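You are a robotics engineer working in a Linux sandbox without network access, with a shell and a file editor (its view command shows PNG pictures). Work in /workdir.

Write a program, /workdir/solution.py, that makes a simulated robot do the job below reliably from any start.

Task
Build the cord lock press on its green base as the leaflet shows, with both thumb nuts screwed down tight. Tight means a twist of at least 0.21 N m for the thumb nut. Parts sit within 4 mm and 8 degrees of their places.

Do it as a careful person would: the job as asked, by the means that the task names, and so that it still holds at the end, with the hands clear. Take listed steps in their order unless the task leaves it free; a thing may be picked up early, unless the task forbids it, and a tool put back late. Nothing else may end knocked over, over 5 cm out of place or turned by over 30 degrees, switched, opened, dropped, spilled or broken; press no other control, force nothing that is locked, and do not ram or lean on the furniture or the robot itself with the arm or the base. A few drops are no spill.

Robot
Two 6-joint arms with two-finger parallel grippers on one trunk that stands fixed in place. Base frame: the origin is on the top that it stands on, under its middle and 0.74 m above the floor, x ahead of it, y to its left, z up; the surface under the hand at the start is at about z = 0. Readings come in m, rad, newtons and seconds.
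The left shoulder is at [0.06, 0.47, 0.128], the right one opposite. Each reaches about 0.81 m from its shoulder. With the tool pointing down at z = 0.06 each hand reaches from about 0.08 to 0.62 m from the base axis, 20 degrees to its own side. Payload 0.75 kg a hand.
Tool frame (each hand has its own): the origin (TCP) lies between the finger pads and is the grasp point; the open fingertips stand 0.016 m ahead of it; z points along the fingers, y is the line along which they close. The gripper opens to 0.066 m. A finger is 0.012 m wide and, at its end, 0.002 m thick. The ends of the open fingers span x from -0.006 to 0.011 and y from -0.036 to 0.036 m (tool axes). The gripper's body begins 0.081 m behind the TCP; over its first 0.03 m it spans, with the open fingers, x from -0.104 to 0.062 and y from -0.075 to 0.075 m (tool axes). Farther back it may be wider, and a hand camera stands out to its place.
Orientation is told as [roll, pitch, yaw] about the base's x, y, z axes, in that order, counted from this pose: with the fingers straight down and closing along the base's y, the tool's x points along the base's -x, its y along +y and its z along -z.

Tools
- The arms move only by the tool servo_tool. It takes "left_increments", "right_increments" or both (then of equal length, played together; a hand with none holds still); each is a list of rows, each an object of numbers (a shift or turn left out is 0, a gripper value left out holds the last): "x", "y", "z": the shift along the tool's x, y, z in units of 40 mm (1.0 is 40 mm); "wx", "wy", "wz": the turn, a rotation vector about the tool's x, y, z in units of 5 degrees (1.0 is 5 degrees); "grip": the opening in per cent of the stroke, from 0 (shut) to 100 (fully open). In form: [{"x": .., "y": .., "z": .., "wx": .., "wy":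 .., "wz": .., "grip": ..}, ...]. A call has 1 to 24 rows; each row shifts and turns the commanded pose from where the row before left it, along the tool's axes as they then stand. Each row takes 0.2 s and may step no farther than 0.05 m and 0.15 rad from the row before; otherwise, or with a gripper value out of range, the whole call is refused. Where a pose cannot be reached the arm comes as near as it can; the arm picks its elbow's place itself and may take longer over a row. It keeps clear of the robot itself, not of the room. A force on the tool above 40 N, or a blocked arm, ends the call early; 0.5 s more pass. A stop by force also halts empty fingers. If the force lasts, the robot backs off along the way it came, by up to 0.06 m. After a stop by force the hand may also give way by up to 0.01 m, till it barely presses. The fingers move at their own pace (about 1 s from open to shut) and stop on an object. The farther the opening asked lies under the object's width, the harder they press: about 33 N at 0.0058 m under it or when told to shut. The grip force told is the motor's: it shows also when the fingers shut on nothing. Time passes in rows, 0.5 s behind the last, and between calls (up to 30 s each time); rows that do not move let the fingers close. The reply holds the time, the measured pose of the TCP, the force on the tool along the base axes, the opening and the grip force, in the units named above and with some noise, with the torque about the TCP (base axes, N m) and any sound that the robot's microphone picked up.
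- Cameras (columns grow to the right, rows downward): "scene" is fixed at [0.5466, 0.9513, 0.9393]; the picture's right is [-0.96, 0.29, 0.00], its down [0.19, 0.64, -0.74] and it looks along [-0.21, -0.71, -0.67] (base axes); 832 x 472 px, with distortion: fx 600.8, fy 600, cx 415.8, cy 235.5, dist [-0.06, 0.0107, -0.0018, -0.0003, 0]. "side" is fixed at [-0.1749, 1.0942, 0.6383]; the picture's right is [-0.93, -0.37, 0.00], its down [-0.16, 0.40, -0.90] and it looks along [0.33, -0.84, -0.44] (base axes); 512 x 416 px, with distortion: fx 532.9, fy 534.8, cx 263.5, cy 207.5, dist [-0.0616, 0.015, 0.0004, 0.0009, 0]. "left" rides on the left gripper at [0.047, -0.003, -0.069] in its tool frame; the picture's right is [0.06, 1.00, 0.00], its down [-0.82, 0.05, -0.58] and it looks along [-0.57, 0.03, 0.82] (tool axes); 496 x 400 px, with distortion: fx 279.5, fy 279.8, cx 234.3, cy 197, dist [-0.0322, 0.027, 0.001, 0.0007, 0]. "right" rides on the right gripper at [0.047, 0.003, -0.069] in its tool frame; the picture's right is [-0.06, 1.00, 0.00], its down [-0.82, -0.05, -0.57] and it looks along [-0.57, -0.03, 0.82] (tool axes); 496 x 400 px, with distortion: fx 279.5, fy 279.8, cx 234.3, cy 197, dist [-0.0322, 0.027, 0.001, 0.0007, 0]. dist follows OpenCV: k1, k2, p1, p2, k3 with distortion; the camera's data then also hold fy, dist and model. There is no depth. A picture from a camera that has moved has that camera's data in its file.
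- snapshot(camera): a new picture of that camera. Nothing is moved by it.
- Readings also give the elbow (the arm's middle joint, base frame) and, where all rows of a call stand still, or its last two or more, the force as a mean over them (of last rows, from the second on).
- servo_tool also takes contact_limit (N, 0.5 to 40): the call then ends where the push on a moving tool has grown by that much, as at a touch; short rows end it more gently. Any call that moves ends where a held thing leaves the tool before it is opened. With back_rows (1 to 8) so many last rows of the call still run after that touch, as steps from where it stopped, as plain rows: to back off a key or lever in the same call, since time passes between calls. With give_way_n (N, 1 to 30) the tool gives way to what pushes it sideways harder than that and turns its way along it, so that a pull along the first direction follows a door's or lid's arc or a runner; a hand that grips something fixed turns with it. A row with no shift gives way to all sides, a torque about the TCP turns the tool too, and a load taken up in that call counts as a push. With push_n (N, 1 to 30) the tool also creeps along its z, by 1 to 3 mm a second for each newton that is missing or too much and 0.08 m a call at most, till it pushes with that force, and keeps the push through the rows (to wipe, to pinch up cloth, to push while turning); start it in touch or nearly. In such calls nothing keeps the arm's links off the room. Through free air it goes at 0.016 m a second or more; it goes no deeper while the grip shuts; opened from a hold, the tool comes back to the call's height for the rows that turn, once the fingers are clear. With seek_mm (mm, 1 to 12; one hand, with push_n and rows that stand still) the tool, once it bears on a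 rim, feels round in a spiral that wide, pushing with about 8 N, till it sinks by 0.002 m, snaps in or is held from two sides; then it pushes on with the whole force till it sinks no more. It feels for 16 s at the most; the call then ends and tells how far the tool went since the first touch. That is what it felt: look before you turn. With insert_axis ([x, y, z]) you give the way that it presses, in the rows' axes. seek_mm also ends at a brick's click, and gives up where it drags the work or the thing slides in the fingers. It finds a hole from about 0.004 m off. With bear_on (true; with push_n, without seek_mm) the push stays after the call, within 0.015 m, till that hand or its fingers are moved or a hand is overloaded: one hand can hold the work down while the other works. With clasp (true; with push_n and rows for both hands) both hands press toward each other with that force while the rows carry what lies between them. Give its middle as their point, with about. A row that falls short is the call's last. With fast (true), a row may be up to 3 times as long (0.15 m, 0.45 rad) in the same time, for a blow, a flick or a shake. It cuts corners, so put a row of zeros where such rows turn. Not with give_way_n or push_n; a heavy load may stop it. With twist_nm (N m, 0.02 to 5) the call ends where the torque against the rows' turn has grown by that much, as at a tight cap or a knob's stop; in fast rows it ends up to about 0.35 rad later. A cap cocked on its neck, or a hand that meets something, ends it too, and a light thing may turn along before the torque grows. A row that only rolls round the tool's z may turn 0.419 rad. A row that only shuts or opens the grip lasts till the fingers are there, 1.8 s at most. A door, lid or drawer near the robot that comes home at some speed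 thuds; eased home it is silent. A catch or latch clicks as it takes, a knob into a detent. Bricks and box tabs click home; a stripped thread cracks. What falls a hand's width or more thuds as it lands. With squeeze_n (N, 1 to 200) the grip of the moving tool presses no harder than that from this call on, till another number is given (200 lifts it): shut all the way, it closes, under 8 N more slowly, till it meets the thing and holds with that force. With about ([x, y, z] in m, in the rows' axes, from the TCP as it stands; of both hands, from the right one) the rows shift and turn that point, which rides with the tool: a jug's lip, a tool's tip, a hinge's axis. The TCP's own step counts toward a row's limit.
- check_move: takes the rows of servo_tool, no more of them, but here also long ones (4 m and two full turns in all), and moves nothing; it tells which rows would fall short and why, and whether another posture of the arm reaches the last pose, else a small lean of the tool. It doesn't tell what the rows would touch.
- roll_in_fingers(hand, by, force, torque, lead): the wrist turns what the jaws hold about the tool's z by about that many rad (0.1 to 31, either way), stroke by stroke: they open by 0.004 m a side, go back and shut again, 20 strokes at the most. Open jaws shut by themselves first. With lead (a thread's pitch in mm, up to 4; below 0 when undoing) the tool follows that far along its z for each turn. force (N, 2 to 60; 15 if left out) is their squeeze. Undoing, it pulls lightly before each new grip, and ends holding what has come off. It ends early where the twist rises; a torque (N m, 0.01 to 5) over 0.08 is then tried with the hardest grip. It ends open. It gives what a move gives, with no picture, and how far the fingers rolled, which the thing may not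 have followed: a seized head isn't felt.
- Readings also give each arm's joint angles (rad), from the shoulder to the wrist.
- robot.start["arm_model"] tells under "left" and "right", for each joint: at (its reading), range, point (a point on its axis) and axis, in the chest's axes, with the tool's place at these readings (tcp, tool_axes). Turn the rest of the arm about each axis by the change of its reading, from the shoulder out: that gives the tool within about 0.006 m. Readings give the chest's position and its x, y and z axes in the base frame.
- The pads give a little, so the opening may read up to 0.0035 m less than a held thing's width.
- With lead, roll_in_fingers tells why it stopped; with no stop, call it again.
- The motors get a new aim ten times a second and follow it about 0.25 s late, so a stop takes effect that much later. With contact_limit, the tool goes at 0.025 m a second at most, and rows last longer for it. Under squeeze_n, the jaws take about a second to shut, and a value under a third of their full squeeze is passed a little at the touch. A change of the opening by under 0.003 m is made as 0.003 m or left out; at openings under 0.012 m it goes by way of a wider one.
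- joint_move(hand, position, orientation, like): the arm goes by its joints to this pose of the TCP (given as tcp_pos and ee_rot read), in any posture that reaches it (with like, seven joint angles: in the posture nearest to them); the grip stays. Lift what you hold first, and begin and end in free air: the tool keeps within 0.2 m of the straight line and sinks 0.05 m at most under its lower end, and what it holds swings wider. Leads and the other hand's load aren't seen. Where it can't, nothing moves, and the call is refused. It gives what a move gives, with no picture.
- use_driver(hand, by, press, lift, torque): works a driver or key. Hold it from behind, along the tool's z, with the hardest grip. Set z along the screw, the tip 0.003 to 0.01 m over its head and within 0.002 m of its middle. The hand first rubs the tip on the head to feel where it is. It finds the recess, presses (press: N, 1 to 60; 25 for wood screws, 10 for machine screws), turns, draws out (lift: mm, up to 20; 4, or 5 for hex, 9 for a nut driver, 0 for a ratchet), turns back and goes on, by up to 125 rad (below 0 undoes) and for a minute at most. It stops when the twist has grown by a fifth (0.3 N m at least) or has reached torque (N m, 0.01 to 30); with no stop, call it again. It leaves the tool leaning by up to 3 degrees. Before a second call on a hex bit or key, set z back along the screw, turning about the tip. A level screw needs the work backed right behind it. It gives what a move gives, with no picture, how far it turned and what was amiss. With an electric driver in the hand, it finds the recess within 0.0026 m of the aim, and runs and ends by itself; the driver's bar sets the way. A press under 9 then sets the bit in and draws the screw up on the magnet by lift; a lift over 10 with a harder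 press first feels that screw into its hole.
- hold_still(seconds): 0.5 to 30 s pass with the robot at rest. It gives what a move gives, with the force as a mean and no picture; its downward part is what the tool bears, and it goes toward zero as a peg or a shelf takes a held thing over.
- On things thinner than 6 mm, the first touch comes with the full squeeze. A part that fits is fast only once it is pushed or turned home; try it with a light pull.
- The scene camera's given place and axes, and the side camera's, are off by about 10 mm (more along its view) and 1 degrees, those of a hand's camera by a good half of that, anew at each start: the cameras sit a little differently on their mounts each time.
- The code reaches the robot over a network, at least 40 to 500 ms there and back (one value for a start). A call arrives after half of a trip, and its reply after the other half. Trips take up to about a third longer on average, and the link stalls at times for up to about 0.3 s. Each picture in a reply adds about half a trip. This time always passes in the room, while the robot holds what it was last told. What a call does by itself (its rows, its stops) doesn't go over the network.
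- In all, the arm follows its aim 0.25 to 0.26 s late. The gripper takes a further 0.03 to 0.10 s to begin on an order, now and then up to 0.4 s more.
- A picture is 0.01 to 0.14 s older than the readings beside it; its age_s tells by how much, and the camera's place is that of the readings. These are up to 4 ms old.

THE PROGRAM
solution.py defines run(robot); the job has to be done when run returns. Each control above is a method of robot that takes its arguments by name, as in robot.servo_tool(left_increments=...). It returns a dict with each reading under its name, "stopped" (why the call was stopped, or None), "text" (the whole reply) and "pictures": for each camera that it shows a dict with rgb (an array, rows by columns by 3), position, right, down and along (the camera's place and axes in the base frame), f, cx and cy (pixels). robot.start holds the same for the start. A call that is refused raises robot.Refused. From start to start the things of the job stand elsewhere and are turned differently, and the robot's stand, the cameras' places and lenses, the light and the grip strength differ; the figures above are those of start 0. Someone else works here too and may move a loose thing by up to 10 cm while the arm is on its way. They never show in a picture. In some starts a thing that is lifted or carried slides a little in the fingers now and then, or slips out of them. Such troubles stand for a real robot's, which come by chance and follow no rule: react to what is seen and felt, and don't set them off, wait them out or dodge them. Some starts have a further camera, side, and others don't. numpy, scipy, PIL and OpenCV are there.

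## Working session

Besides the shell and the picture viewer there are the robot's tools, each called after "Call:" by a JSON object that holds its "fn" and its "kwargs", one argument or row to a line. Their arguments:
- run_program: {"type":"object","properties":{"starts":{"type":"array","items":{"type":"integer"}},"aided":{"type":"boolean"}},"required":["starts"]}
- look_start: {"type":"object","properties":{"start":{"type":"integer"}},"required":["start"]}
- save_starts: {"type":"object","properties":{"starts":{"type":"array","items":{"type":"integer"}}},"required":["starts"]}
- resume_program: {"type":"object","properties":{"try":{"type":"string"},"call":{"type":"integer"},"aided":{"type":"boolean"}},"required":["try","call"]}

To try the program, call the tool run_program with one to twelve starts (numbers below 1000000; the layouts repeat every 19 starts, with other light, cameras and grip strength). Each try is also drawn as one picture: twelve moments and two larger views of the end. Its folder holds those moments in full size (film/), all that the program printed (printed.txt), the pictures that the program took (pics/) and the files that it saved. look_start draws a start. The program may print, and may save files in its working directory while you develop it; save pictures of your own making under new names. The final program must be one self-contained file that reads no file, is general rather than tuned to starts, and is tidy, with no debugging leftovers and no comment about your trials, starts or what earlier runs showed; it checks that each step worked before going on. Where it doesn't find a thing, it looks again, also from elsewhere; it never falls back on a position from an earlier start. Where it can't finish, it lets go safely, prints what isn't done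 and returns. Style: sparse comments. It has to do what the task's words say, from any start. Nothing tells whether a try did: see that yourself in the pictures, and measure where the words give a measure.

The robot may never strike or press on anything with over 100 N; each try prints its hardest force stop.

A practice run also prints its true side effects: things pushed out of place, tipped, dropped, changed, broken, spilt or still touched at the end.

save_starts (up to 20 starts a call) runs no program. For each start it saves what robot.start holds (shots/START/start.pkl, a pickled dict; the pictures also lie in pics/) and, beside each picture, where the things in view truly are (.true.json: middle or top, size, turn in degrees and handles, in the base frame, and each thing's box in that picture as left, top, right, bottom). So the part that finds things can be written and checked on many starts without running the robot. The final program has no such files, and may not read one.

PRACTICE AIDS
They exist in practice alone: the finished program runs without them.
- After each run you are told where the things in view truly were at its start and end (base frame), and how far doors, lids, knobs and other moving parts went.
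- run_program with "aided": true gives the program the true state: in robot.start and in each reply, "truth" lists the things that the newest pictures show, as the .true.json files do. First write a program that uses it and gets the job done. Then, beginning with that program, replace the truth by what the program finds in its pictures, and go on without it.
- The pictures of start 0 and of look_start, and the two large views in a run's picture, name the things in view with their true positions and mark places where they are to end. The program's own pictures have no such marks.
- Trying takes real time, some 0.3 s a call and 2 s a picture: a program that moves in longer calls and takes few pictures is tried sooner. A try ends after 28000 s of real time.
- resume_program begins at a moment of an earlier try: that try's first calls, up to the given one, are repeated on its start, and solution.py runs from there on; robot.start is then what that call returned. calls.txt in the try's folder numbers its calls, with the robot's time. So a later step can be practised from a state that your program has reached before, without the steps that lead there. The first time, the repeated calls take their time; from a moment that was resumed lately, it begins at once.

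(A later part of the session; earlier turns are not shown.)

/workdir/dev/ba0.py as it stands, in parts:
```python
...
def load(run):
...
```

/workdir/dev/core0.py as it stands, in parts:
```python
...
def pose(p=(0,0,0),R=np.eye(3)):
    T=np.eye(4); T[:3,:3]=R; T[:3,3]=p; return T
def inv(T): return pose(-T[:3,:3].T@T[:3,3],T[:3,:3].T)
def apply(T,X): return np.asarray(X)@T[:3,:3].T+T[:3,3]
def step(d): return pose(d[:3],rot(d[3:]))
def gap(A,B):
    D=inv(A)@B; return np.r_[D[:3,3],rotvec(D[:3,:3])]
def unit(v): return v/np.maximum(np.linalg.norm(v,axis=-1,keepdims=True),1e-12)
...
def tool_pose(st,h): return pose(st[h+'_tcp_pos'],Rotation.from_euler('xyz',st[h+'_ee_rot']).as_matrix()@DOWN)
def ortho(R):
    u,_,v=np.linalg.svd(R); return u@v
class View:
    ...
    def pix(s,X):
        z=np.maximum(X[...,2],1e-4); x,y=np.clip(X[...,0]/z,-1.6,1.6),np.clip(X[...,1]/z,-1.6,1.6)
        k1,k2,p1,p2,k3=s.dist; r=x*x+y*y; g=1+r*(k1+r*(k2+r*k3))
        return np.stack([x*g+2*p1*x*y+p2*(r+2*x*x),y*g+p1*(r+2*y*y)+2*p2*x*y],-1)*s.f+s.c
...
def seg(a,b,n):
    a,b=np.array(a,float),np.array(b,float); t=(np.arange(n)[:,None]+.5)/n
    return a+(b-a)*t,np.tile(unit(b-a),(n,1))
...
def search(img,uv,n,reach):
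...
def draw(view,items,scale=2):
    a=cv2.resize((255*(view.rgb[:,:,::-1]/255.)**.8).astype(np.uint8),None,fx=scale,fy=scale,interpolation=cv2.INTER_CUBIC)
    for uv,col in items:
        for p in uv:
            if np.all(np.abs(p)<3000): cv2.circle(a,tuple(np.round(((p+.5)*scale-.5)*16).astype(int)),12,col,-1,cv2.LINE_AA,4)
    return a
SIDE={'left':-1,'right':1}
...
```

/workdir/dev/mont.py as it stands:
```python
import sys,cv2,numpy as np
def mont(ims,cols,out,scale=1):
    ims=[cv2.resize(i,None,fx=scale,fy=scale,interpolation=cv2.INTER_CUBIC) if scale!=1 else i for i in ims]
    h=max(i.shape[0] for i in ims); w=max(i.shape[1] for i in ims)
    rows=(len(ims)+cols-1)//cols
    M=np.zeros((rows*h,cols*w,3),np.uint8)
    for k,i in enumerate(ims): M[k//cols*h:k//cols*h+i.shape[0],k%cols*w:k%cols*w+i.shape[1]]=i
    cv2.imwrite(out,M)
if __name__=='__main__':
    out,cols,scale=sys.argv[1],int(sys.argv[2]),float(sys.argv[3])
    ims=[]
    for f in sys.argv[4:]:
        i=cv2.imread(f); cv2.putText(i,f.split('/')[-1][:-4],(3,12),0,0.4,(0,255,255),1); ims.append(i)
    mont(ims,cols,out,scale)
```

View /workdir/dev/v.png

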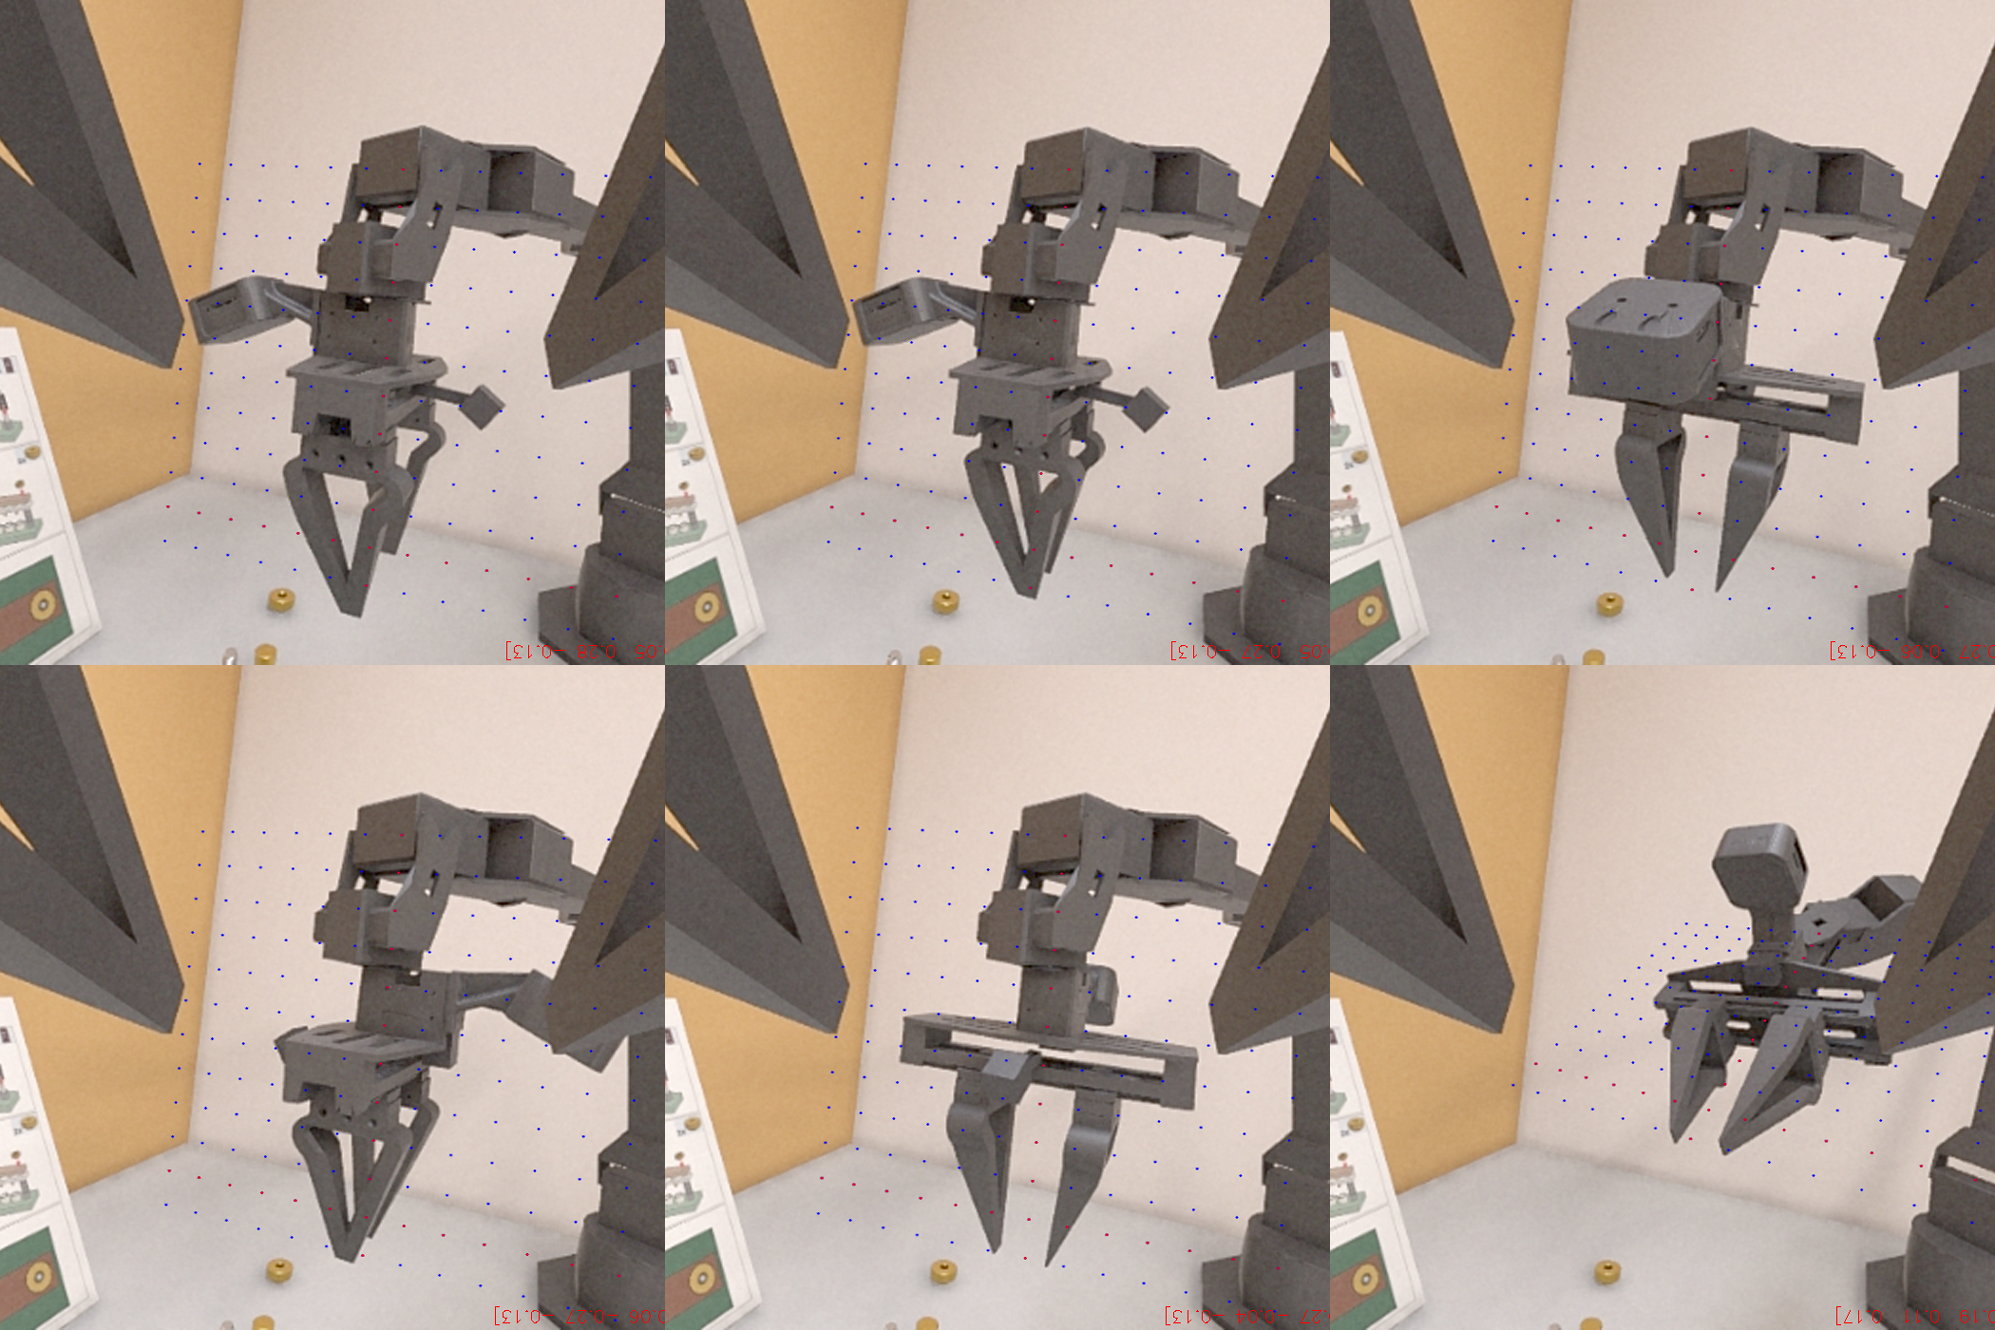

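```bash
cd /workdir/dev; cat > fing1.py <<'E'
from core0 import *
from mont import mont
from scipy.optimize import least_squares
M0={h:pose((.047,.0028*s,-.0688),ortho(np.array([[-.06*s,.9982,0],[-.8168,-.049*s,-.5748],[-.5738,-.0344*s,.8183]]).T)) for h,s in SIDE.items()}
groups=[]
for run in ['004_start0','004_start3','004_start8']:
    d=pickle.load(open(f'/workdir/runs/{run}/rec.pkl','rb'))
    for h in SIDE:
        S=[s for s in d['shots'] if s['cam']==h]
        Ms=[gap(M0[h],inv(tool_pose(s['state'],h))@View(s['pic']).told) for s in S]; print(np.mean(Ms,0)*1e3,np.std(Ms,0)*1e3)
        groups.append((h,[(View(s['pic']),s['state'][h+'_width']) for s in S[:3]+S[-4:]]))
for k in range(19):
    st=pickle.load(open(f'/workdir/shots/{k}/start.pkl','rb'))
    if k in(0,3,8): continue
    for h in SIDE: groups.append((h,[(View(st['pictures'][h]),st[h+'_width'])]))
def lines(g,w):
    P,D=[],[]
    for s in(-1,1):
        y=lambda t:s*(w/2+g[6]+t)
        for a,b,n in [((-g[0],y(0),.016),(g[1],y(0),-.03),24),((-g[0],y(0),.016),(g[0],y(0),.016),6),((g[0]+g[5],y(g[2]),.016),(g[3],y(g[4]),-.03),24)]:
            a,b=np.array(a),np.array(b); p,dd=seg(a+(b-a)*(.15 if n==6 else .05),b-(b-a)*(.15 if n==6 else 0),n); P.append(p);D.append(dd)
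    return np.vstack(P),np.vstack(D)
g=np.array([.005,-.012,.002,.019,.016,0,0]); X=np.zeros((len(groups),6))
def find(v,w,M,reach):
    P,D=lines(g,w); T=inv(M); uv=v.pix(apply(T,P)); t=unit(v.pix(apply(T,P+D*1e-4))-uv); n=np.c_[-t[:,1],t[:,0]]
    ok=(uv[:,0]>5)&(uv[:,0]<v.w-5)&(uv[:,1]<v.h-5)
    if reach>4:
        m=v.img.max(2); im=cv2.GaussianBlur((m<np.median(m[:140])*.6).astype(np.float32),(0,0),1)[...,None]*100
        off,st=search(im,uv,n,reach); ok&=st>8
    else: off,st=search(v.lin,uv,n,reach); ok&=st>8
    return ok,(uv+off[:,None]*n)[ok],n[ok]
def res(g,x,h,V,O): return np.concatenate([((v.pix(apply(inv(M0[h]@step(x)),lines(g,w)[0][o[0]]))-o[1])*o[2]).sum(1) for (v,w),o in zip(V,O)])
for reach in(30,20,12,6,3,2,2):
  Os=[[find(v,w,M0[h]@step(x),reach) for v,w in V] for (h,V),x in zip(groups,X)]
  for it in range(3):
    n=7+6*len(groups); H=np.diag(np.r_[np.full(7,1/(.003 if reach<13 else .0001)**2),np.tile([1/.004**2]*3+[1/.007**2]*3,len(groups))]); b=-H@np.r_[np.zeros(7),X.ravel()]; rs=[]
    for k,((h,V),O) in enumerate(zip(groups,Os)):
        r=res(g,X[k],h,V,O); J=np.zeros((len(r),n)); rs.append(np.median(np.abs(r)))
        for j in range(7): J[:,j]=(res(g+np.eye(7)[j]*1e-6,X[k],h,V,O)-r)/1e-6
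        for j in range(6): J[:,7+6*k+j]=(res(g,X[k]+np.eye(6)[j]*1e-6,h,V,O)-r)/1e-6
        s=reach/5; w=1/(1+(r/s)**2)/s**2*.2; H+=J.T@(J*w[:,None]); b-=J.T@(w*r)
    dx=np.linalg.solve(H,b); g=g+dx[:7]; X=X+dx[7:].reshape(-1,6)
  print(reach,g*1e3,np.round(rs,2)[:12],max(rs))
print(X[:6]*1e3); print(X.mean(0)*1e3,X.std(0)*1e3, np.abs(X).max(0)*1e3)
mont([draw(v,[(v.pix(apply(inv(M0[groups[k][0]]@step(X[k])),lines(g,w)[0])),(0,255,255))],1) for k,i in[(0,4),(1,5),(4,0),(9,0)] for v,w in [groups[k][1][i]]],4,'v.png')
E
python3 fing1.py
```

```text
[-0.2972 -0.1009 -0.1901  0.2432 -0.475  -0.518 ] [0.1812 0.2465 0.2047 0.8124 0.6863 0.6947]
[-0.3234 -0.0645 -0.2031 -0.0237  0.6513  0.4241] [0.224  0.2366 0.2024 0.7863 0.668  0.6726]
[ 0.1813 -0.1948 -0.1886 -0.3381 -0.8281 -0.0271] [0.215  0.1741 0.2433 0.7824 0.7344 0.5395]
[ 0.1816 -0.1382 -0.1265  0.1382  0.0613  0.4393] [0.2505 0.1658 0.2303 0.723  1.0944 0.8537]
[ 0.179   0.3672  0.1887 -0.7251 -0.5498  0.4801] [0.311  0.2086 0.1994 0.6363 0.7252 0.8319]
[ 0.2312  0.3369  0.0968 -0.3515 -0.7857 -0.0063] [0.2369 0.2138 0.1723 0.677  0.5033 0.6913]
30 [  5.1062 -11.9541   2.0687  18.6655  15.9071   0.2289   0.2783] [3.45 1.23 2.74 1.49 1.11 1.27 3.9  1.44 0.85 1.28 1.84 2.59] 17.96827263000995
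20 [  5.1225 -11.8639   2.1618  18.0283  15.7345   0.5452   0.6865] [0.92 0.83 1.42 0.67 0.75 0.82 1.31 0.93 0.61 0.81 0.78 1.6 ] 9.435630333792869
12 [  3.4839 -11.2075   0.4799  17.0549  18.7485   3.6965   0.8971] [0.48 0.35 0.35 0.38 0.25 0.36 1.31 0.3  0.16 0.38 0.32 0.65] 3.343935516421647
6 [  3.3707 -11.1534   0.2739  16.8215  19.1609   3.9011   0.9287] [0.4  0.28 0.27 0.33 0.19 0.28 0.38 0.21 0.14 0.22 0.25 0.37] 1.5507960068087405
3 [  3.4586 -11.2665  -0.0502  16.8074  19.279    4.033    0.8965] [0.12 0.18 0.18 0.2  0.08 0.13 0.17 0.13 0.1  0.09 0.15 0.19] 0.7843824334017515
2 [  3.3137 -11.158    0.2903  16.863   19.4069   4.1739   0.8039] [0.1  0.16 0.17 0.19 0.07 0.11 0.11 0.09 0.09 0.07 0.11 0.18] 0.687455092471542
2 [  3.1989 -11.0659   0.4021  16.8724  19.6072   4.331    0.7177] [0.1  0.14 0.17 0.18 0.08 0.11 0.12 0.09 0.1  0.08 0.11 0.19] 0.6080111655857212
[[  3.0652  -3.8612   2.6756   7.5709   6.6269  -0.9083]
 [  0.9312   1.3155  -8.1178   5.4732   2.1142  -1.4416]
 [ -1.9295  -0.2234   5.9975  -1.1424 -12.4626   5.7072]
 [ -4.0599   0.3318  -9.2991   2.5165   7.9378   7.6917]
 [  1.6581   0.1467  -1.3093   3.1247  -2.456    3.46  ]
 [ -1.8918  -2.0763   2.2054   2.2548   8.0272  -4.1477]]
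[-0.2752  1.1099 -1.5627 -0.0537  0.6671  1.0877] [2.5372 3.2639 4.494  4.3176 7.2816 4.6255] [ 7.4775  8.3666  9.2991 10.5532 15.8495 13.6323]
```

View /workdir/dev/v.png

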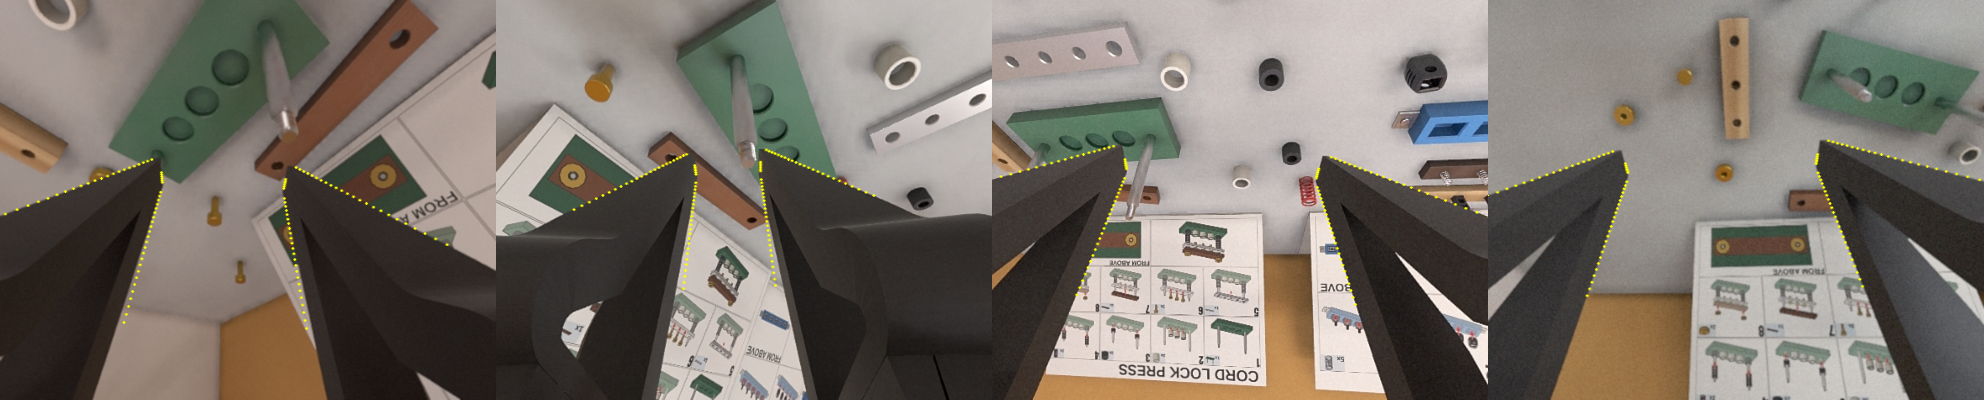

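```bash
cd /workdir; ls -la . dev runs; cat dev/core0.py
```

```text
.:
total 36
drwxr-xr-x  7 agent agent 4096 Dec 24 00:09 .
drwxr-xr-x 22 root  root  4096 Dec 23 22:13 ..
drwxr-xr-x  3 agent agent 4096 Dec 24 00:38 dev
drwxr-xr-x  2 agent agent 4096 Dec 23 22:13 pics
drwxr-xr-x  8 agent agent 4096 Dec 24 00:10 runs
drwxr-xr-x 21 agent agent 4096 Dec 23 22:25 shots
-rw-r--r--  1 agent agent 1981 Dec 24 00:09 solution.py
drwxr-xr-x  3 agent agent 4096 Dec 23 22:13 start0

dev:
total 13152
drwxr-xr-x 3 agent agent    4096 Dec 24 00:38 .
drwxr-xr-x 7 agent agent    4096 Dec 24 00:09 ..
drwxr-xr-x 2 agent agent    4096 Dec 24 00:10 __pycache__
-rw-r--r-- 1 agent agent    7468 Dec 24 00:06 ba0.py
-rw-r--r-- 1 agent agent    9138 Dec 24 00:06 core0.py
-rw-r--r-- 1 agent agent    1804 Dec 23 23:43 fing0.py
-rw-r--r-- 1 agent agent    2968 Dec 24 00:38 fing1.py
-rw-r--r-- 1 agent agent 3287686 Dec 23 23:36 g0.png
-rw-r--r-- 1 agent agent 3328984 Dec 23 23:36 g1.png
-rw-r--r-- 1 agent agent 3371244 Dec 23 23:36 g2.png
-rw-r--r-- 1 agent agent     391 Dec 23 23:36 lay.py
-rw-r--r-- 1 agent agent   20267 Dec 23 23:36 lay.txt
-rw-r--r-- 1 agent agent    1691 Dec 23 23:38 lib0.py
-rw-r--r-- 1 agent agent     693 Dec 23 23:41 mont.py
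-rw-r--r-- 1 agent agent  309680 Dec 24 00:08 poses.pkl
-rw-r--r-- 1 agent agent    1253 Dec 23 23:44 t1.py
-rw-r--r-- 1 agent agent     216 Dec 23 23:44 t2.py
-rw-r--r-- 1 agent agent     656 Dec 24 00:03 t3.py
-rw-r--r-- 1 agent agent    1682 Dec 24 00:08 t4.py
-rw-r--r-- 1 agent agent    1191 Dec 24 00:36 t5.py
-rw-r--r-- 1 agent agent 1167293 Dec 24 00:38 v.png
-rw-r--r-- 1 agent agent 1898197 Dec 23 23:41 v2.png

runs:
total 32
drwxr-xr-x 8 agent agent 4096 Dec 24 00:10 .
drwxr-xr-x 7 agent agent 4096 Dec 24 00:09 ..
drwxr-xr-x 4 agent agent 4096 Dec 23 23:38 002_start0
drwxr-xr-x 4 agent agent 4096 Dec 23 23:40 003_start0
drwxr-xr-x 4 agent agent 4096 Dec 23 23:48 004_start0
drwxr-xr-x 4 agent agent 4096 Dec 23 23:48 004_start3
drwxr-xr-x 4 agent agent 4096 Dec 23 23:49 004_start8
drwxr-xr-x 4 agent agent 4096 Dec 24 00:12 005_start8
import numpy as np, cv2
from scipy.spatial.transform import Rotation
np.set_printoptions(precision=4,suppress=True,linewidth=170)
DOWN=np.diag([-1.,1,-1])
def rot(v): return cv2.Rodrigues(np.asarray(v,float))[0]
def rotvec(R): return Rotation.from_matrix(R).as_rotvec()
def pose(p=(0,0,0),R=np.eye(3)):
    T=np.eye(4); T[:3,:3]=R; T[:3,3]=p; return T
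def inv(T): return pose(-T[:3,:3].T@T[:3,3],T[:3,:3].T)
def apply(T,X): return np.asarray(X)@T[:3,:3].T+T[:3,3]
def step(d): return pose(d[:3],rot(d[3:]))
def gap(A,B):
    D=inv(A)@B; return np.r_[D[:3,3],rotvec(D[:3,:3])]
def unit(v): return v/np.maximum(np.linalg.norm(v,axis=-1,keepdims=True),1e-12)
def flat(x,y,yaw=0,z=0): return pose((x,y,z),rot((0,0,yaw)))
def tool_pose(st,h): return pose(st[h+'_tcp_pos'],Rotation.from_euler('xyz',st[h+'_ee_rot']).as_matrix()@DOWN)
def ortho(R):
    u,_,v=np.linalg.svd(R); return u@v
class View:
    def __init__(s,pic):
        s.rgb=pic['rgb']; s.img=pic['rgb'].astype(np.float32); s.lin=(s.img/255)**2.2
        s.h,s.w=s.rgb.shape[:2]
        s.f=np.array([pic['f'],pic.get('fy',pic['f'])]); s.c=np.array([pic['cx'],pic['cy']]); s.dist=np.array(pic.get('dist',np.zeros(5)),float)
        s.told=pose(pic['position'],ortho(np.array([pic['right'],pic['down'],pic['along']]).T))
        s.T=s.told.copy(); s.block=np.zeros((s.h,s.w),np.uint8)
    def pix(s,X):
        z=np.maximum(X[...,2],1e-4); x,y=np.clip(X[...,0]/z,-1.6,1.6),np.clip(X[...,1]/z,-1.6,1.6)
        k1,k2,p1,p2,k3=s.dist; r=x*x+y*y; g=1+r*(k1+r*(k2+r*k3))
        return np.stack([x*g+2*p1*x*y+p2*(r+2*x*x),y*g+p1*(r+2*y*y)+2*p2*x*y],-1)*s.f+s.c
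    def rays(s,uv):
        K=np.array([[s.f[0],0,s.c[0]],[0,s.f[1],s.c[1]],[0,0,1]])
        x=cv2.undistortPoints(np.asarray(uv,float).reshape(-1,1,2),K,s.dist)[:,0]
        return np.c_[x,np.ones(len(x))]
# primitives: ('box',hx,hy,z0,z1) ('cyl',x,r,z0,z1) ('hole',x,r,z0,z1)
def seg(a,b,n):
    a,b=np.array(a,float),np.array(b,float); t=(np.arange(n)[:,None]+.5)/n
    return a+(b-a)*t,np.tile(unit(b-a),(n,1))
def ring(x,r,z,n):
    a=(np.arange(n)+.5)*2*np.pi/n; c,s=np.cos(a),np.sin(a)
    return np.c_[x+r*c,r*s,np.full(n,z)],np.c_[-s,c,0*a]
def edges(shape,eye):
    P,D,G=[],[],[]
    def add(pd,tag): P.append(pd[0]);D.append(pd[1]);G.extend([tag]*len(pd[0]))
    for k,(kind,a,b,z0,z1) in enumerate(shape):
        if kind=='box':
            for z,nm in((z0,'lo'),(z1,'hi')):
                for sg in(-1,1):
                    add(seg((-a,sg*b,z),(a,sg*b,z),40),f'{k}{nm}'); add(seg((sg*a,-b,z),(sg*a,b,z),16),f'{k}{nm}')
            for sx in(-1,1):
                for sy in(-1,1): add(seg((sx*a,sy*b,z0),(sx*a,sy*b,z1),3),f'{k}v')
        else:
            add(ring(a,b,z1,32),f'{k}hi'); add(ring(a,b,z0,32),f'{k}lo')
            if kind=='cyl':
                e=eye[:2]-(a,0); d=max(np.hypot(*e),b*1.01); t=np.arctan2(e[1],e[0])
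                for sg in(-1,1):
                    u=t+sg*np.arccos(b/d); q=(a+b*np.cos(u),b*np.sin(u))
                    add(seg((*q,z0),(*q,z1),20 if z1-z0>.05 else 6),f'{k}s')
    return np.vstack(P),np.vstack(D),np.array(G)
def hidden(shape,eye,P,eps=2e-4):
    d=eye-P; d=np.where(np.abs(d)<1e-9,1e-9,d); out=np.zeros(len(P),bool)
    def slab(i,lo,hi):
        a,b=(lo-P[:,i])/d[:,i],(hi-P[:,i])/d[:,i]; return np.minimum(a,b),np.maximum(a,b)
    def tube(x,r):
        o=P[:,:2]-(x,0); A=(d[:,:2]**2).sum(1); B=(o*d[:,:2]).sum(1); q=B*B-A*((o*o).sum(1)-r*r)
        w=np.sqrt(np.maximum(q,0)); return np.where(q>0,(-B-w)/A,9),np.where(q>0,(-B+w)/A,-9)
    holes=[(tube(a,b+eps),slab(2,z0-eps,z1+eps)) for kind,a,b,z0,z1 in shape if kind=='hole']
    for kind,a,b,z0,z1 in shape:
        if kind=='hole': continue
        sp=[slab(2,z0+eps,z1-eps)]+([slab(0,-a+eps,a-eps),slab(1,-b+eps,b-eps)] if kind=='box' else [tube(a,b-eps)])
        lo=np.maximum(np.max([s[0] for s in sp],0),0); hi=np.minimum(np.min([s[1] for s in sp],0),1)
        hit=hi>lo
        for (t0,t1),(u0,u1) in holes: hit&=~((np.maximum(t0,u0)<=lo)&(np.minimum(t1,u1)>=hi))
        out|=hit
    return out
def sample(img,uv):
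    uv=uv.astype(np.float32); sh=uv.shape[:-1]; uv=uv.reshape(sh[0],-1,2)
    return cv2.remap(img,uv[...,0],uv[...,1],cv2.INTER_LINEAR,borderMode=cv2.BORDER_REPLICATE).reshape(*sh,-1)
def search(img,uv,n,reach):
    s=np.arange(-reach-1.5,reach+1.6,.5); t=np.c_[-n[:,1],n[:,0]]
    g=uv[:,None,None]+s[None,:,None,None]*n[:,None,None]+np.array([-1.2,0,1.2])[None,None,:,None]*t[:,None,None]
    pr=sample(img,g).mean(2)
    gr=np.linalg.norm(pr[:,3:-1]+pr[:,4:]-pr[:,1:-3]-pr[:,:-4],axis=2)/3; s=s[2:-2]
    if img.shape[2]==3: gr=gr/(2.2*(pr.mean((1,2))[:,None]+1e-3)**(1.2/2.2))*255
    pk=(gr[:,1:-1]>=gr[:,:-2])&(gr[:,1:-1]>gr[:,2:])
    sc=np.where(pk,np.sqrt(gr[:,1:-1])*np.exp(-.5*(s[1:-1]/(.7*reach))**2),0)
    i=sc.argmax(1)+1; k=np.arange(len(uv)); a,b,c=gr[k,i-1],gr[k,i],gr[k,i+1]
    off=s[i]+.25*(a-c)/np.minimum(a-2*b+c,-1e-6)
    return np.where(sc.max(1)>0,off,0),np.where(sc.max(1)>0,b,0)
def finger_block(view,width,mount):
    m=np.zeros((view.h,view.w),np.uint8)
    for sg in(-1,1):
        for pts in ([(-.006,0,.017),(.006,0,.017),(.006,.003,.017),(.026,0,-.047),(.024,.02,-.045),(-.011,0,-.05),(-.011,.02,-.05),(.02,0,-.06)],
                    [(x,y,z) for x,z in((.024,-.045),(.031,-.054),(.031,-.06),(.02,-.065),(-.005,-.055)) for y in(0,.045)]):
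            P=np.array(pts); P[:,1]=sg*(P[:,1]+width/2); X=apply(inv(mount),P); X[:,2]=np.maximum(X[:,2],.003)
            cv2.fillConvexPoly(m,cv2.convexHull(np.clip(X[:,:2]/X[:,2:]*view.f+view.c,-3000,3000).astype(np.int32)),1)
    return m
def draw(view,items,scale=2):
    a=cv2.resize((255*(view.rgb[:,:,::-1]/255.)**.8).astype(np.uint8),None,fx=scale,fy=scale,interpolation=cv2.INTER_CUBIC)
    for uv,col in items:
        for p in uv:
            if np.all(np.abs(p)<3000): cv2.circle(a,tuple(np.round(((p+.5)*scale-.5)*16).astype(int)),12,col,-1,cv2.LINE_AA,4)
    return a
SIDE={'left':-1,'right':1}
SH_={'left':np.array([.06,.47,.128]),'right':np.array([.06,-.47,.128])}
UP=np.array([.05955,0,.3]); FORE=.3; HAND=.1997
def Rz(a): return rot((0,0,a))
def Ry(a): return rot((0,a,0))
def chain(h,q):
    s=SIDE[h]; F=[]; T=pose(SH_[h],Rz(s*q[0])); F.append(T)
    T=T@pose(R=Ry(q[1])); F.append(T)
    T=T@pose(UP,Ry(q[2])); F.append(T)
    T=T@pose((0,0,FORE),Rz(s*q[3])); F.append(T)
    T=T@pose(R=Ry(q[4])); F.append(T)
    T=T@pose(R=Rz(s*q[5])); F.append(T)
    return F,T@pose((0,0,HAND))
def fk(h,q): return chain(h,q)[1]
def jac(h,q):
    F,T=chain(h,q); s=SIDE[h]
    ax=[s*F[0][:3,2],F[1][:3,1],F[2][:3,1],s*F[3][:3,2],F[4][:3,1],s*F[5][:3,2]]
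    return np.array([np.r_[np.cross(a,T[:3,3]-f[:3,3]),a] for a,f in zip(ax,F)]).T
def ik(h,T):
    s=SIDE[h]; w=T[:3,3]-HAND*T[:3,2]-SH_[h]; a=np.arctan2(w[1],w[0]); r=np.hypot(w[0],w[1]); d=np.linalg.norm(w); L=np.linalg.norm(UP)
    c=(d*d-L*L-FORE**2)/(2*L*FORE)
    if abs(c)>1: return None
    e=np.arccos(c); o=np.arctan2(UP[0],UP[2]); q1=np.arctan2(r,w[2])-np.arctan2(FORE*np.sin(e),L+FORE*c)-o; q2=e+o
    M=(Rz(a)@Ry(q1+q2)).T@T[:3,:3]
    return np.array([s*a,q1,q2,s*np.arctan2(M[1,2],M[0,2]),np.arccos(np.clip(M[2,2],-1,1)),s*np.arctan2(M[2,1],-M[2,0])])
def joints(st,h): return np.array(st[h+'_joint angles'])[[0,1,3,4,5,6]]
def aim(h,p,dyaw,tilt):
    a=np.arctan2(p[1]-SH_[h][1],p[0]-SH_[h][0])
    return pose(p,Rz(a+dyaw)@Ry(-tilt)@DOWN)
import pickle
class Rec:
    def __init__(s,robot):
        s.robot=robot; s.r=robot.start; s.log=[]; s.shots=[]
        s.cmd={h:tool_pose(s.r,h) for h in SIDE}
    def call(s,name,tag='',**kw):
        r=getattr(s.robot,name)(**kw)
        if 'clock' in r: s.r=r
        s.log.append(dict(name=name,kw=kw,tag=tag,cmd=dict(s.cmd),r={k:v for k,v in r.items() if k not in('pictures',)}))
        if r['stopped']: print('STOP',name,r['stopped'])
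        return r
    def path(s,h,Ts,grip=None,tag='',still=0,**kw):
        rows=[]; C=s.cmd[h]
        for T in Ts:
            g=gap(C,T); n=int(max(1,np.ceil(np.linalg.norm(g[:3])/.04),np.ceil(np.linalg.norm(g[3:])/.14))); C0=C
            for i in range(1,n+1):
                N=C0@step(g*i/n); d=gap(C,N); C=N
                rows.append(dict(zip(('x','y','z','wx','wy','wz'),map(float,np.r_[d[:3]/.04,np.degrees(d[3:])/5]))))
        if grip is not None: rows[0]['grip']=grip
        rows+=[{'x':0}]*still
        s.cmd[h]=C
        for i in range(0,len(rows),24): r=s.call('servo_tool',tag,**{h+'_increments':rows[i:i+24]},**kw)
        return r
    def move(s,h,T,**kw): return s.path(h,[T],**kw)
    def jmove(s,h,T):
        s.cmd[h]=T
        return s.call('joint_move',hand=h,position=list(map(float,T[:3,3])),orientation=list(map(float,Rotation.from_matrix(T[:3,:3]@DOWN).as_euler('xyz'))))
    def snap(s,cam,tag=''):
        r=s.call('snapshot',camera=cam)
        s.shots.append(dict(cam=cam,tag=tag,pic=r['pictures'][cam],n=len(s.log),cmd=dict(s.cmd),state={k:v for k,v in s.r.items() if k not in('pictures','text','truth')},truth=r.get('truth')))
        return r['pictures'][cam]
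    def save(s): pickle.dump(dict(log=s.log,shots=s.shots,start={k:v for k,v in s.robot.start.items()}),open('rec.pkl','wb'))
```

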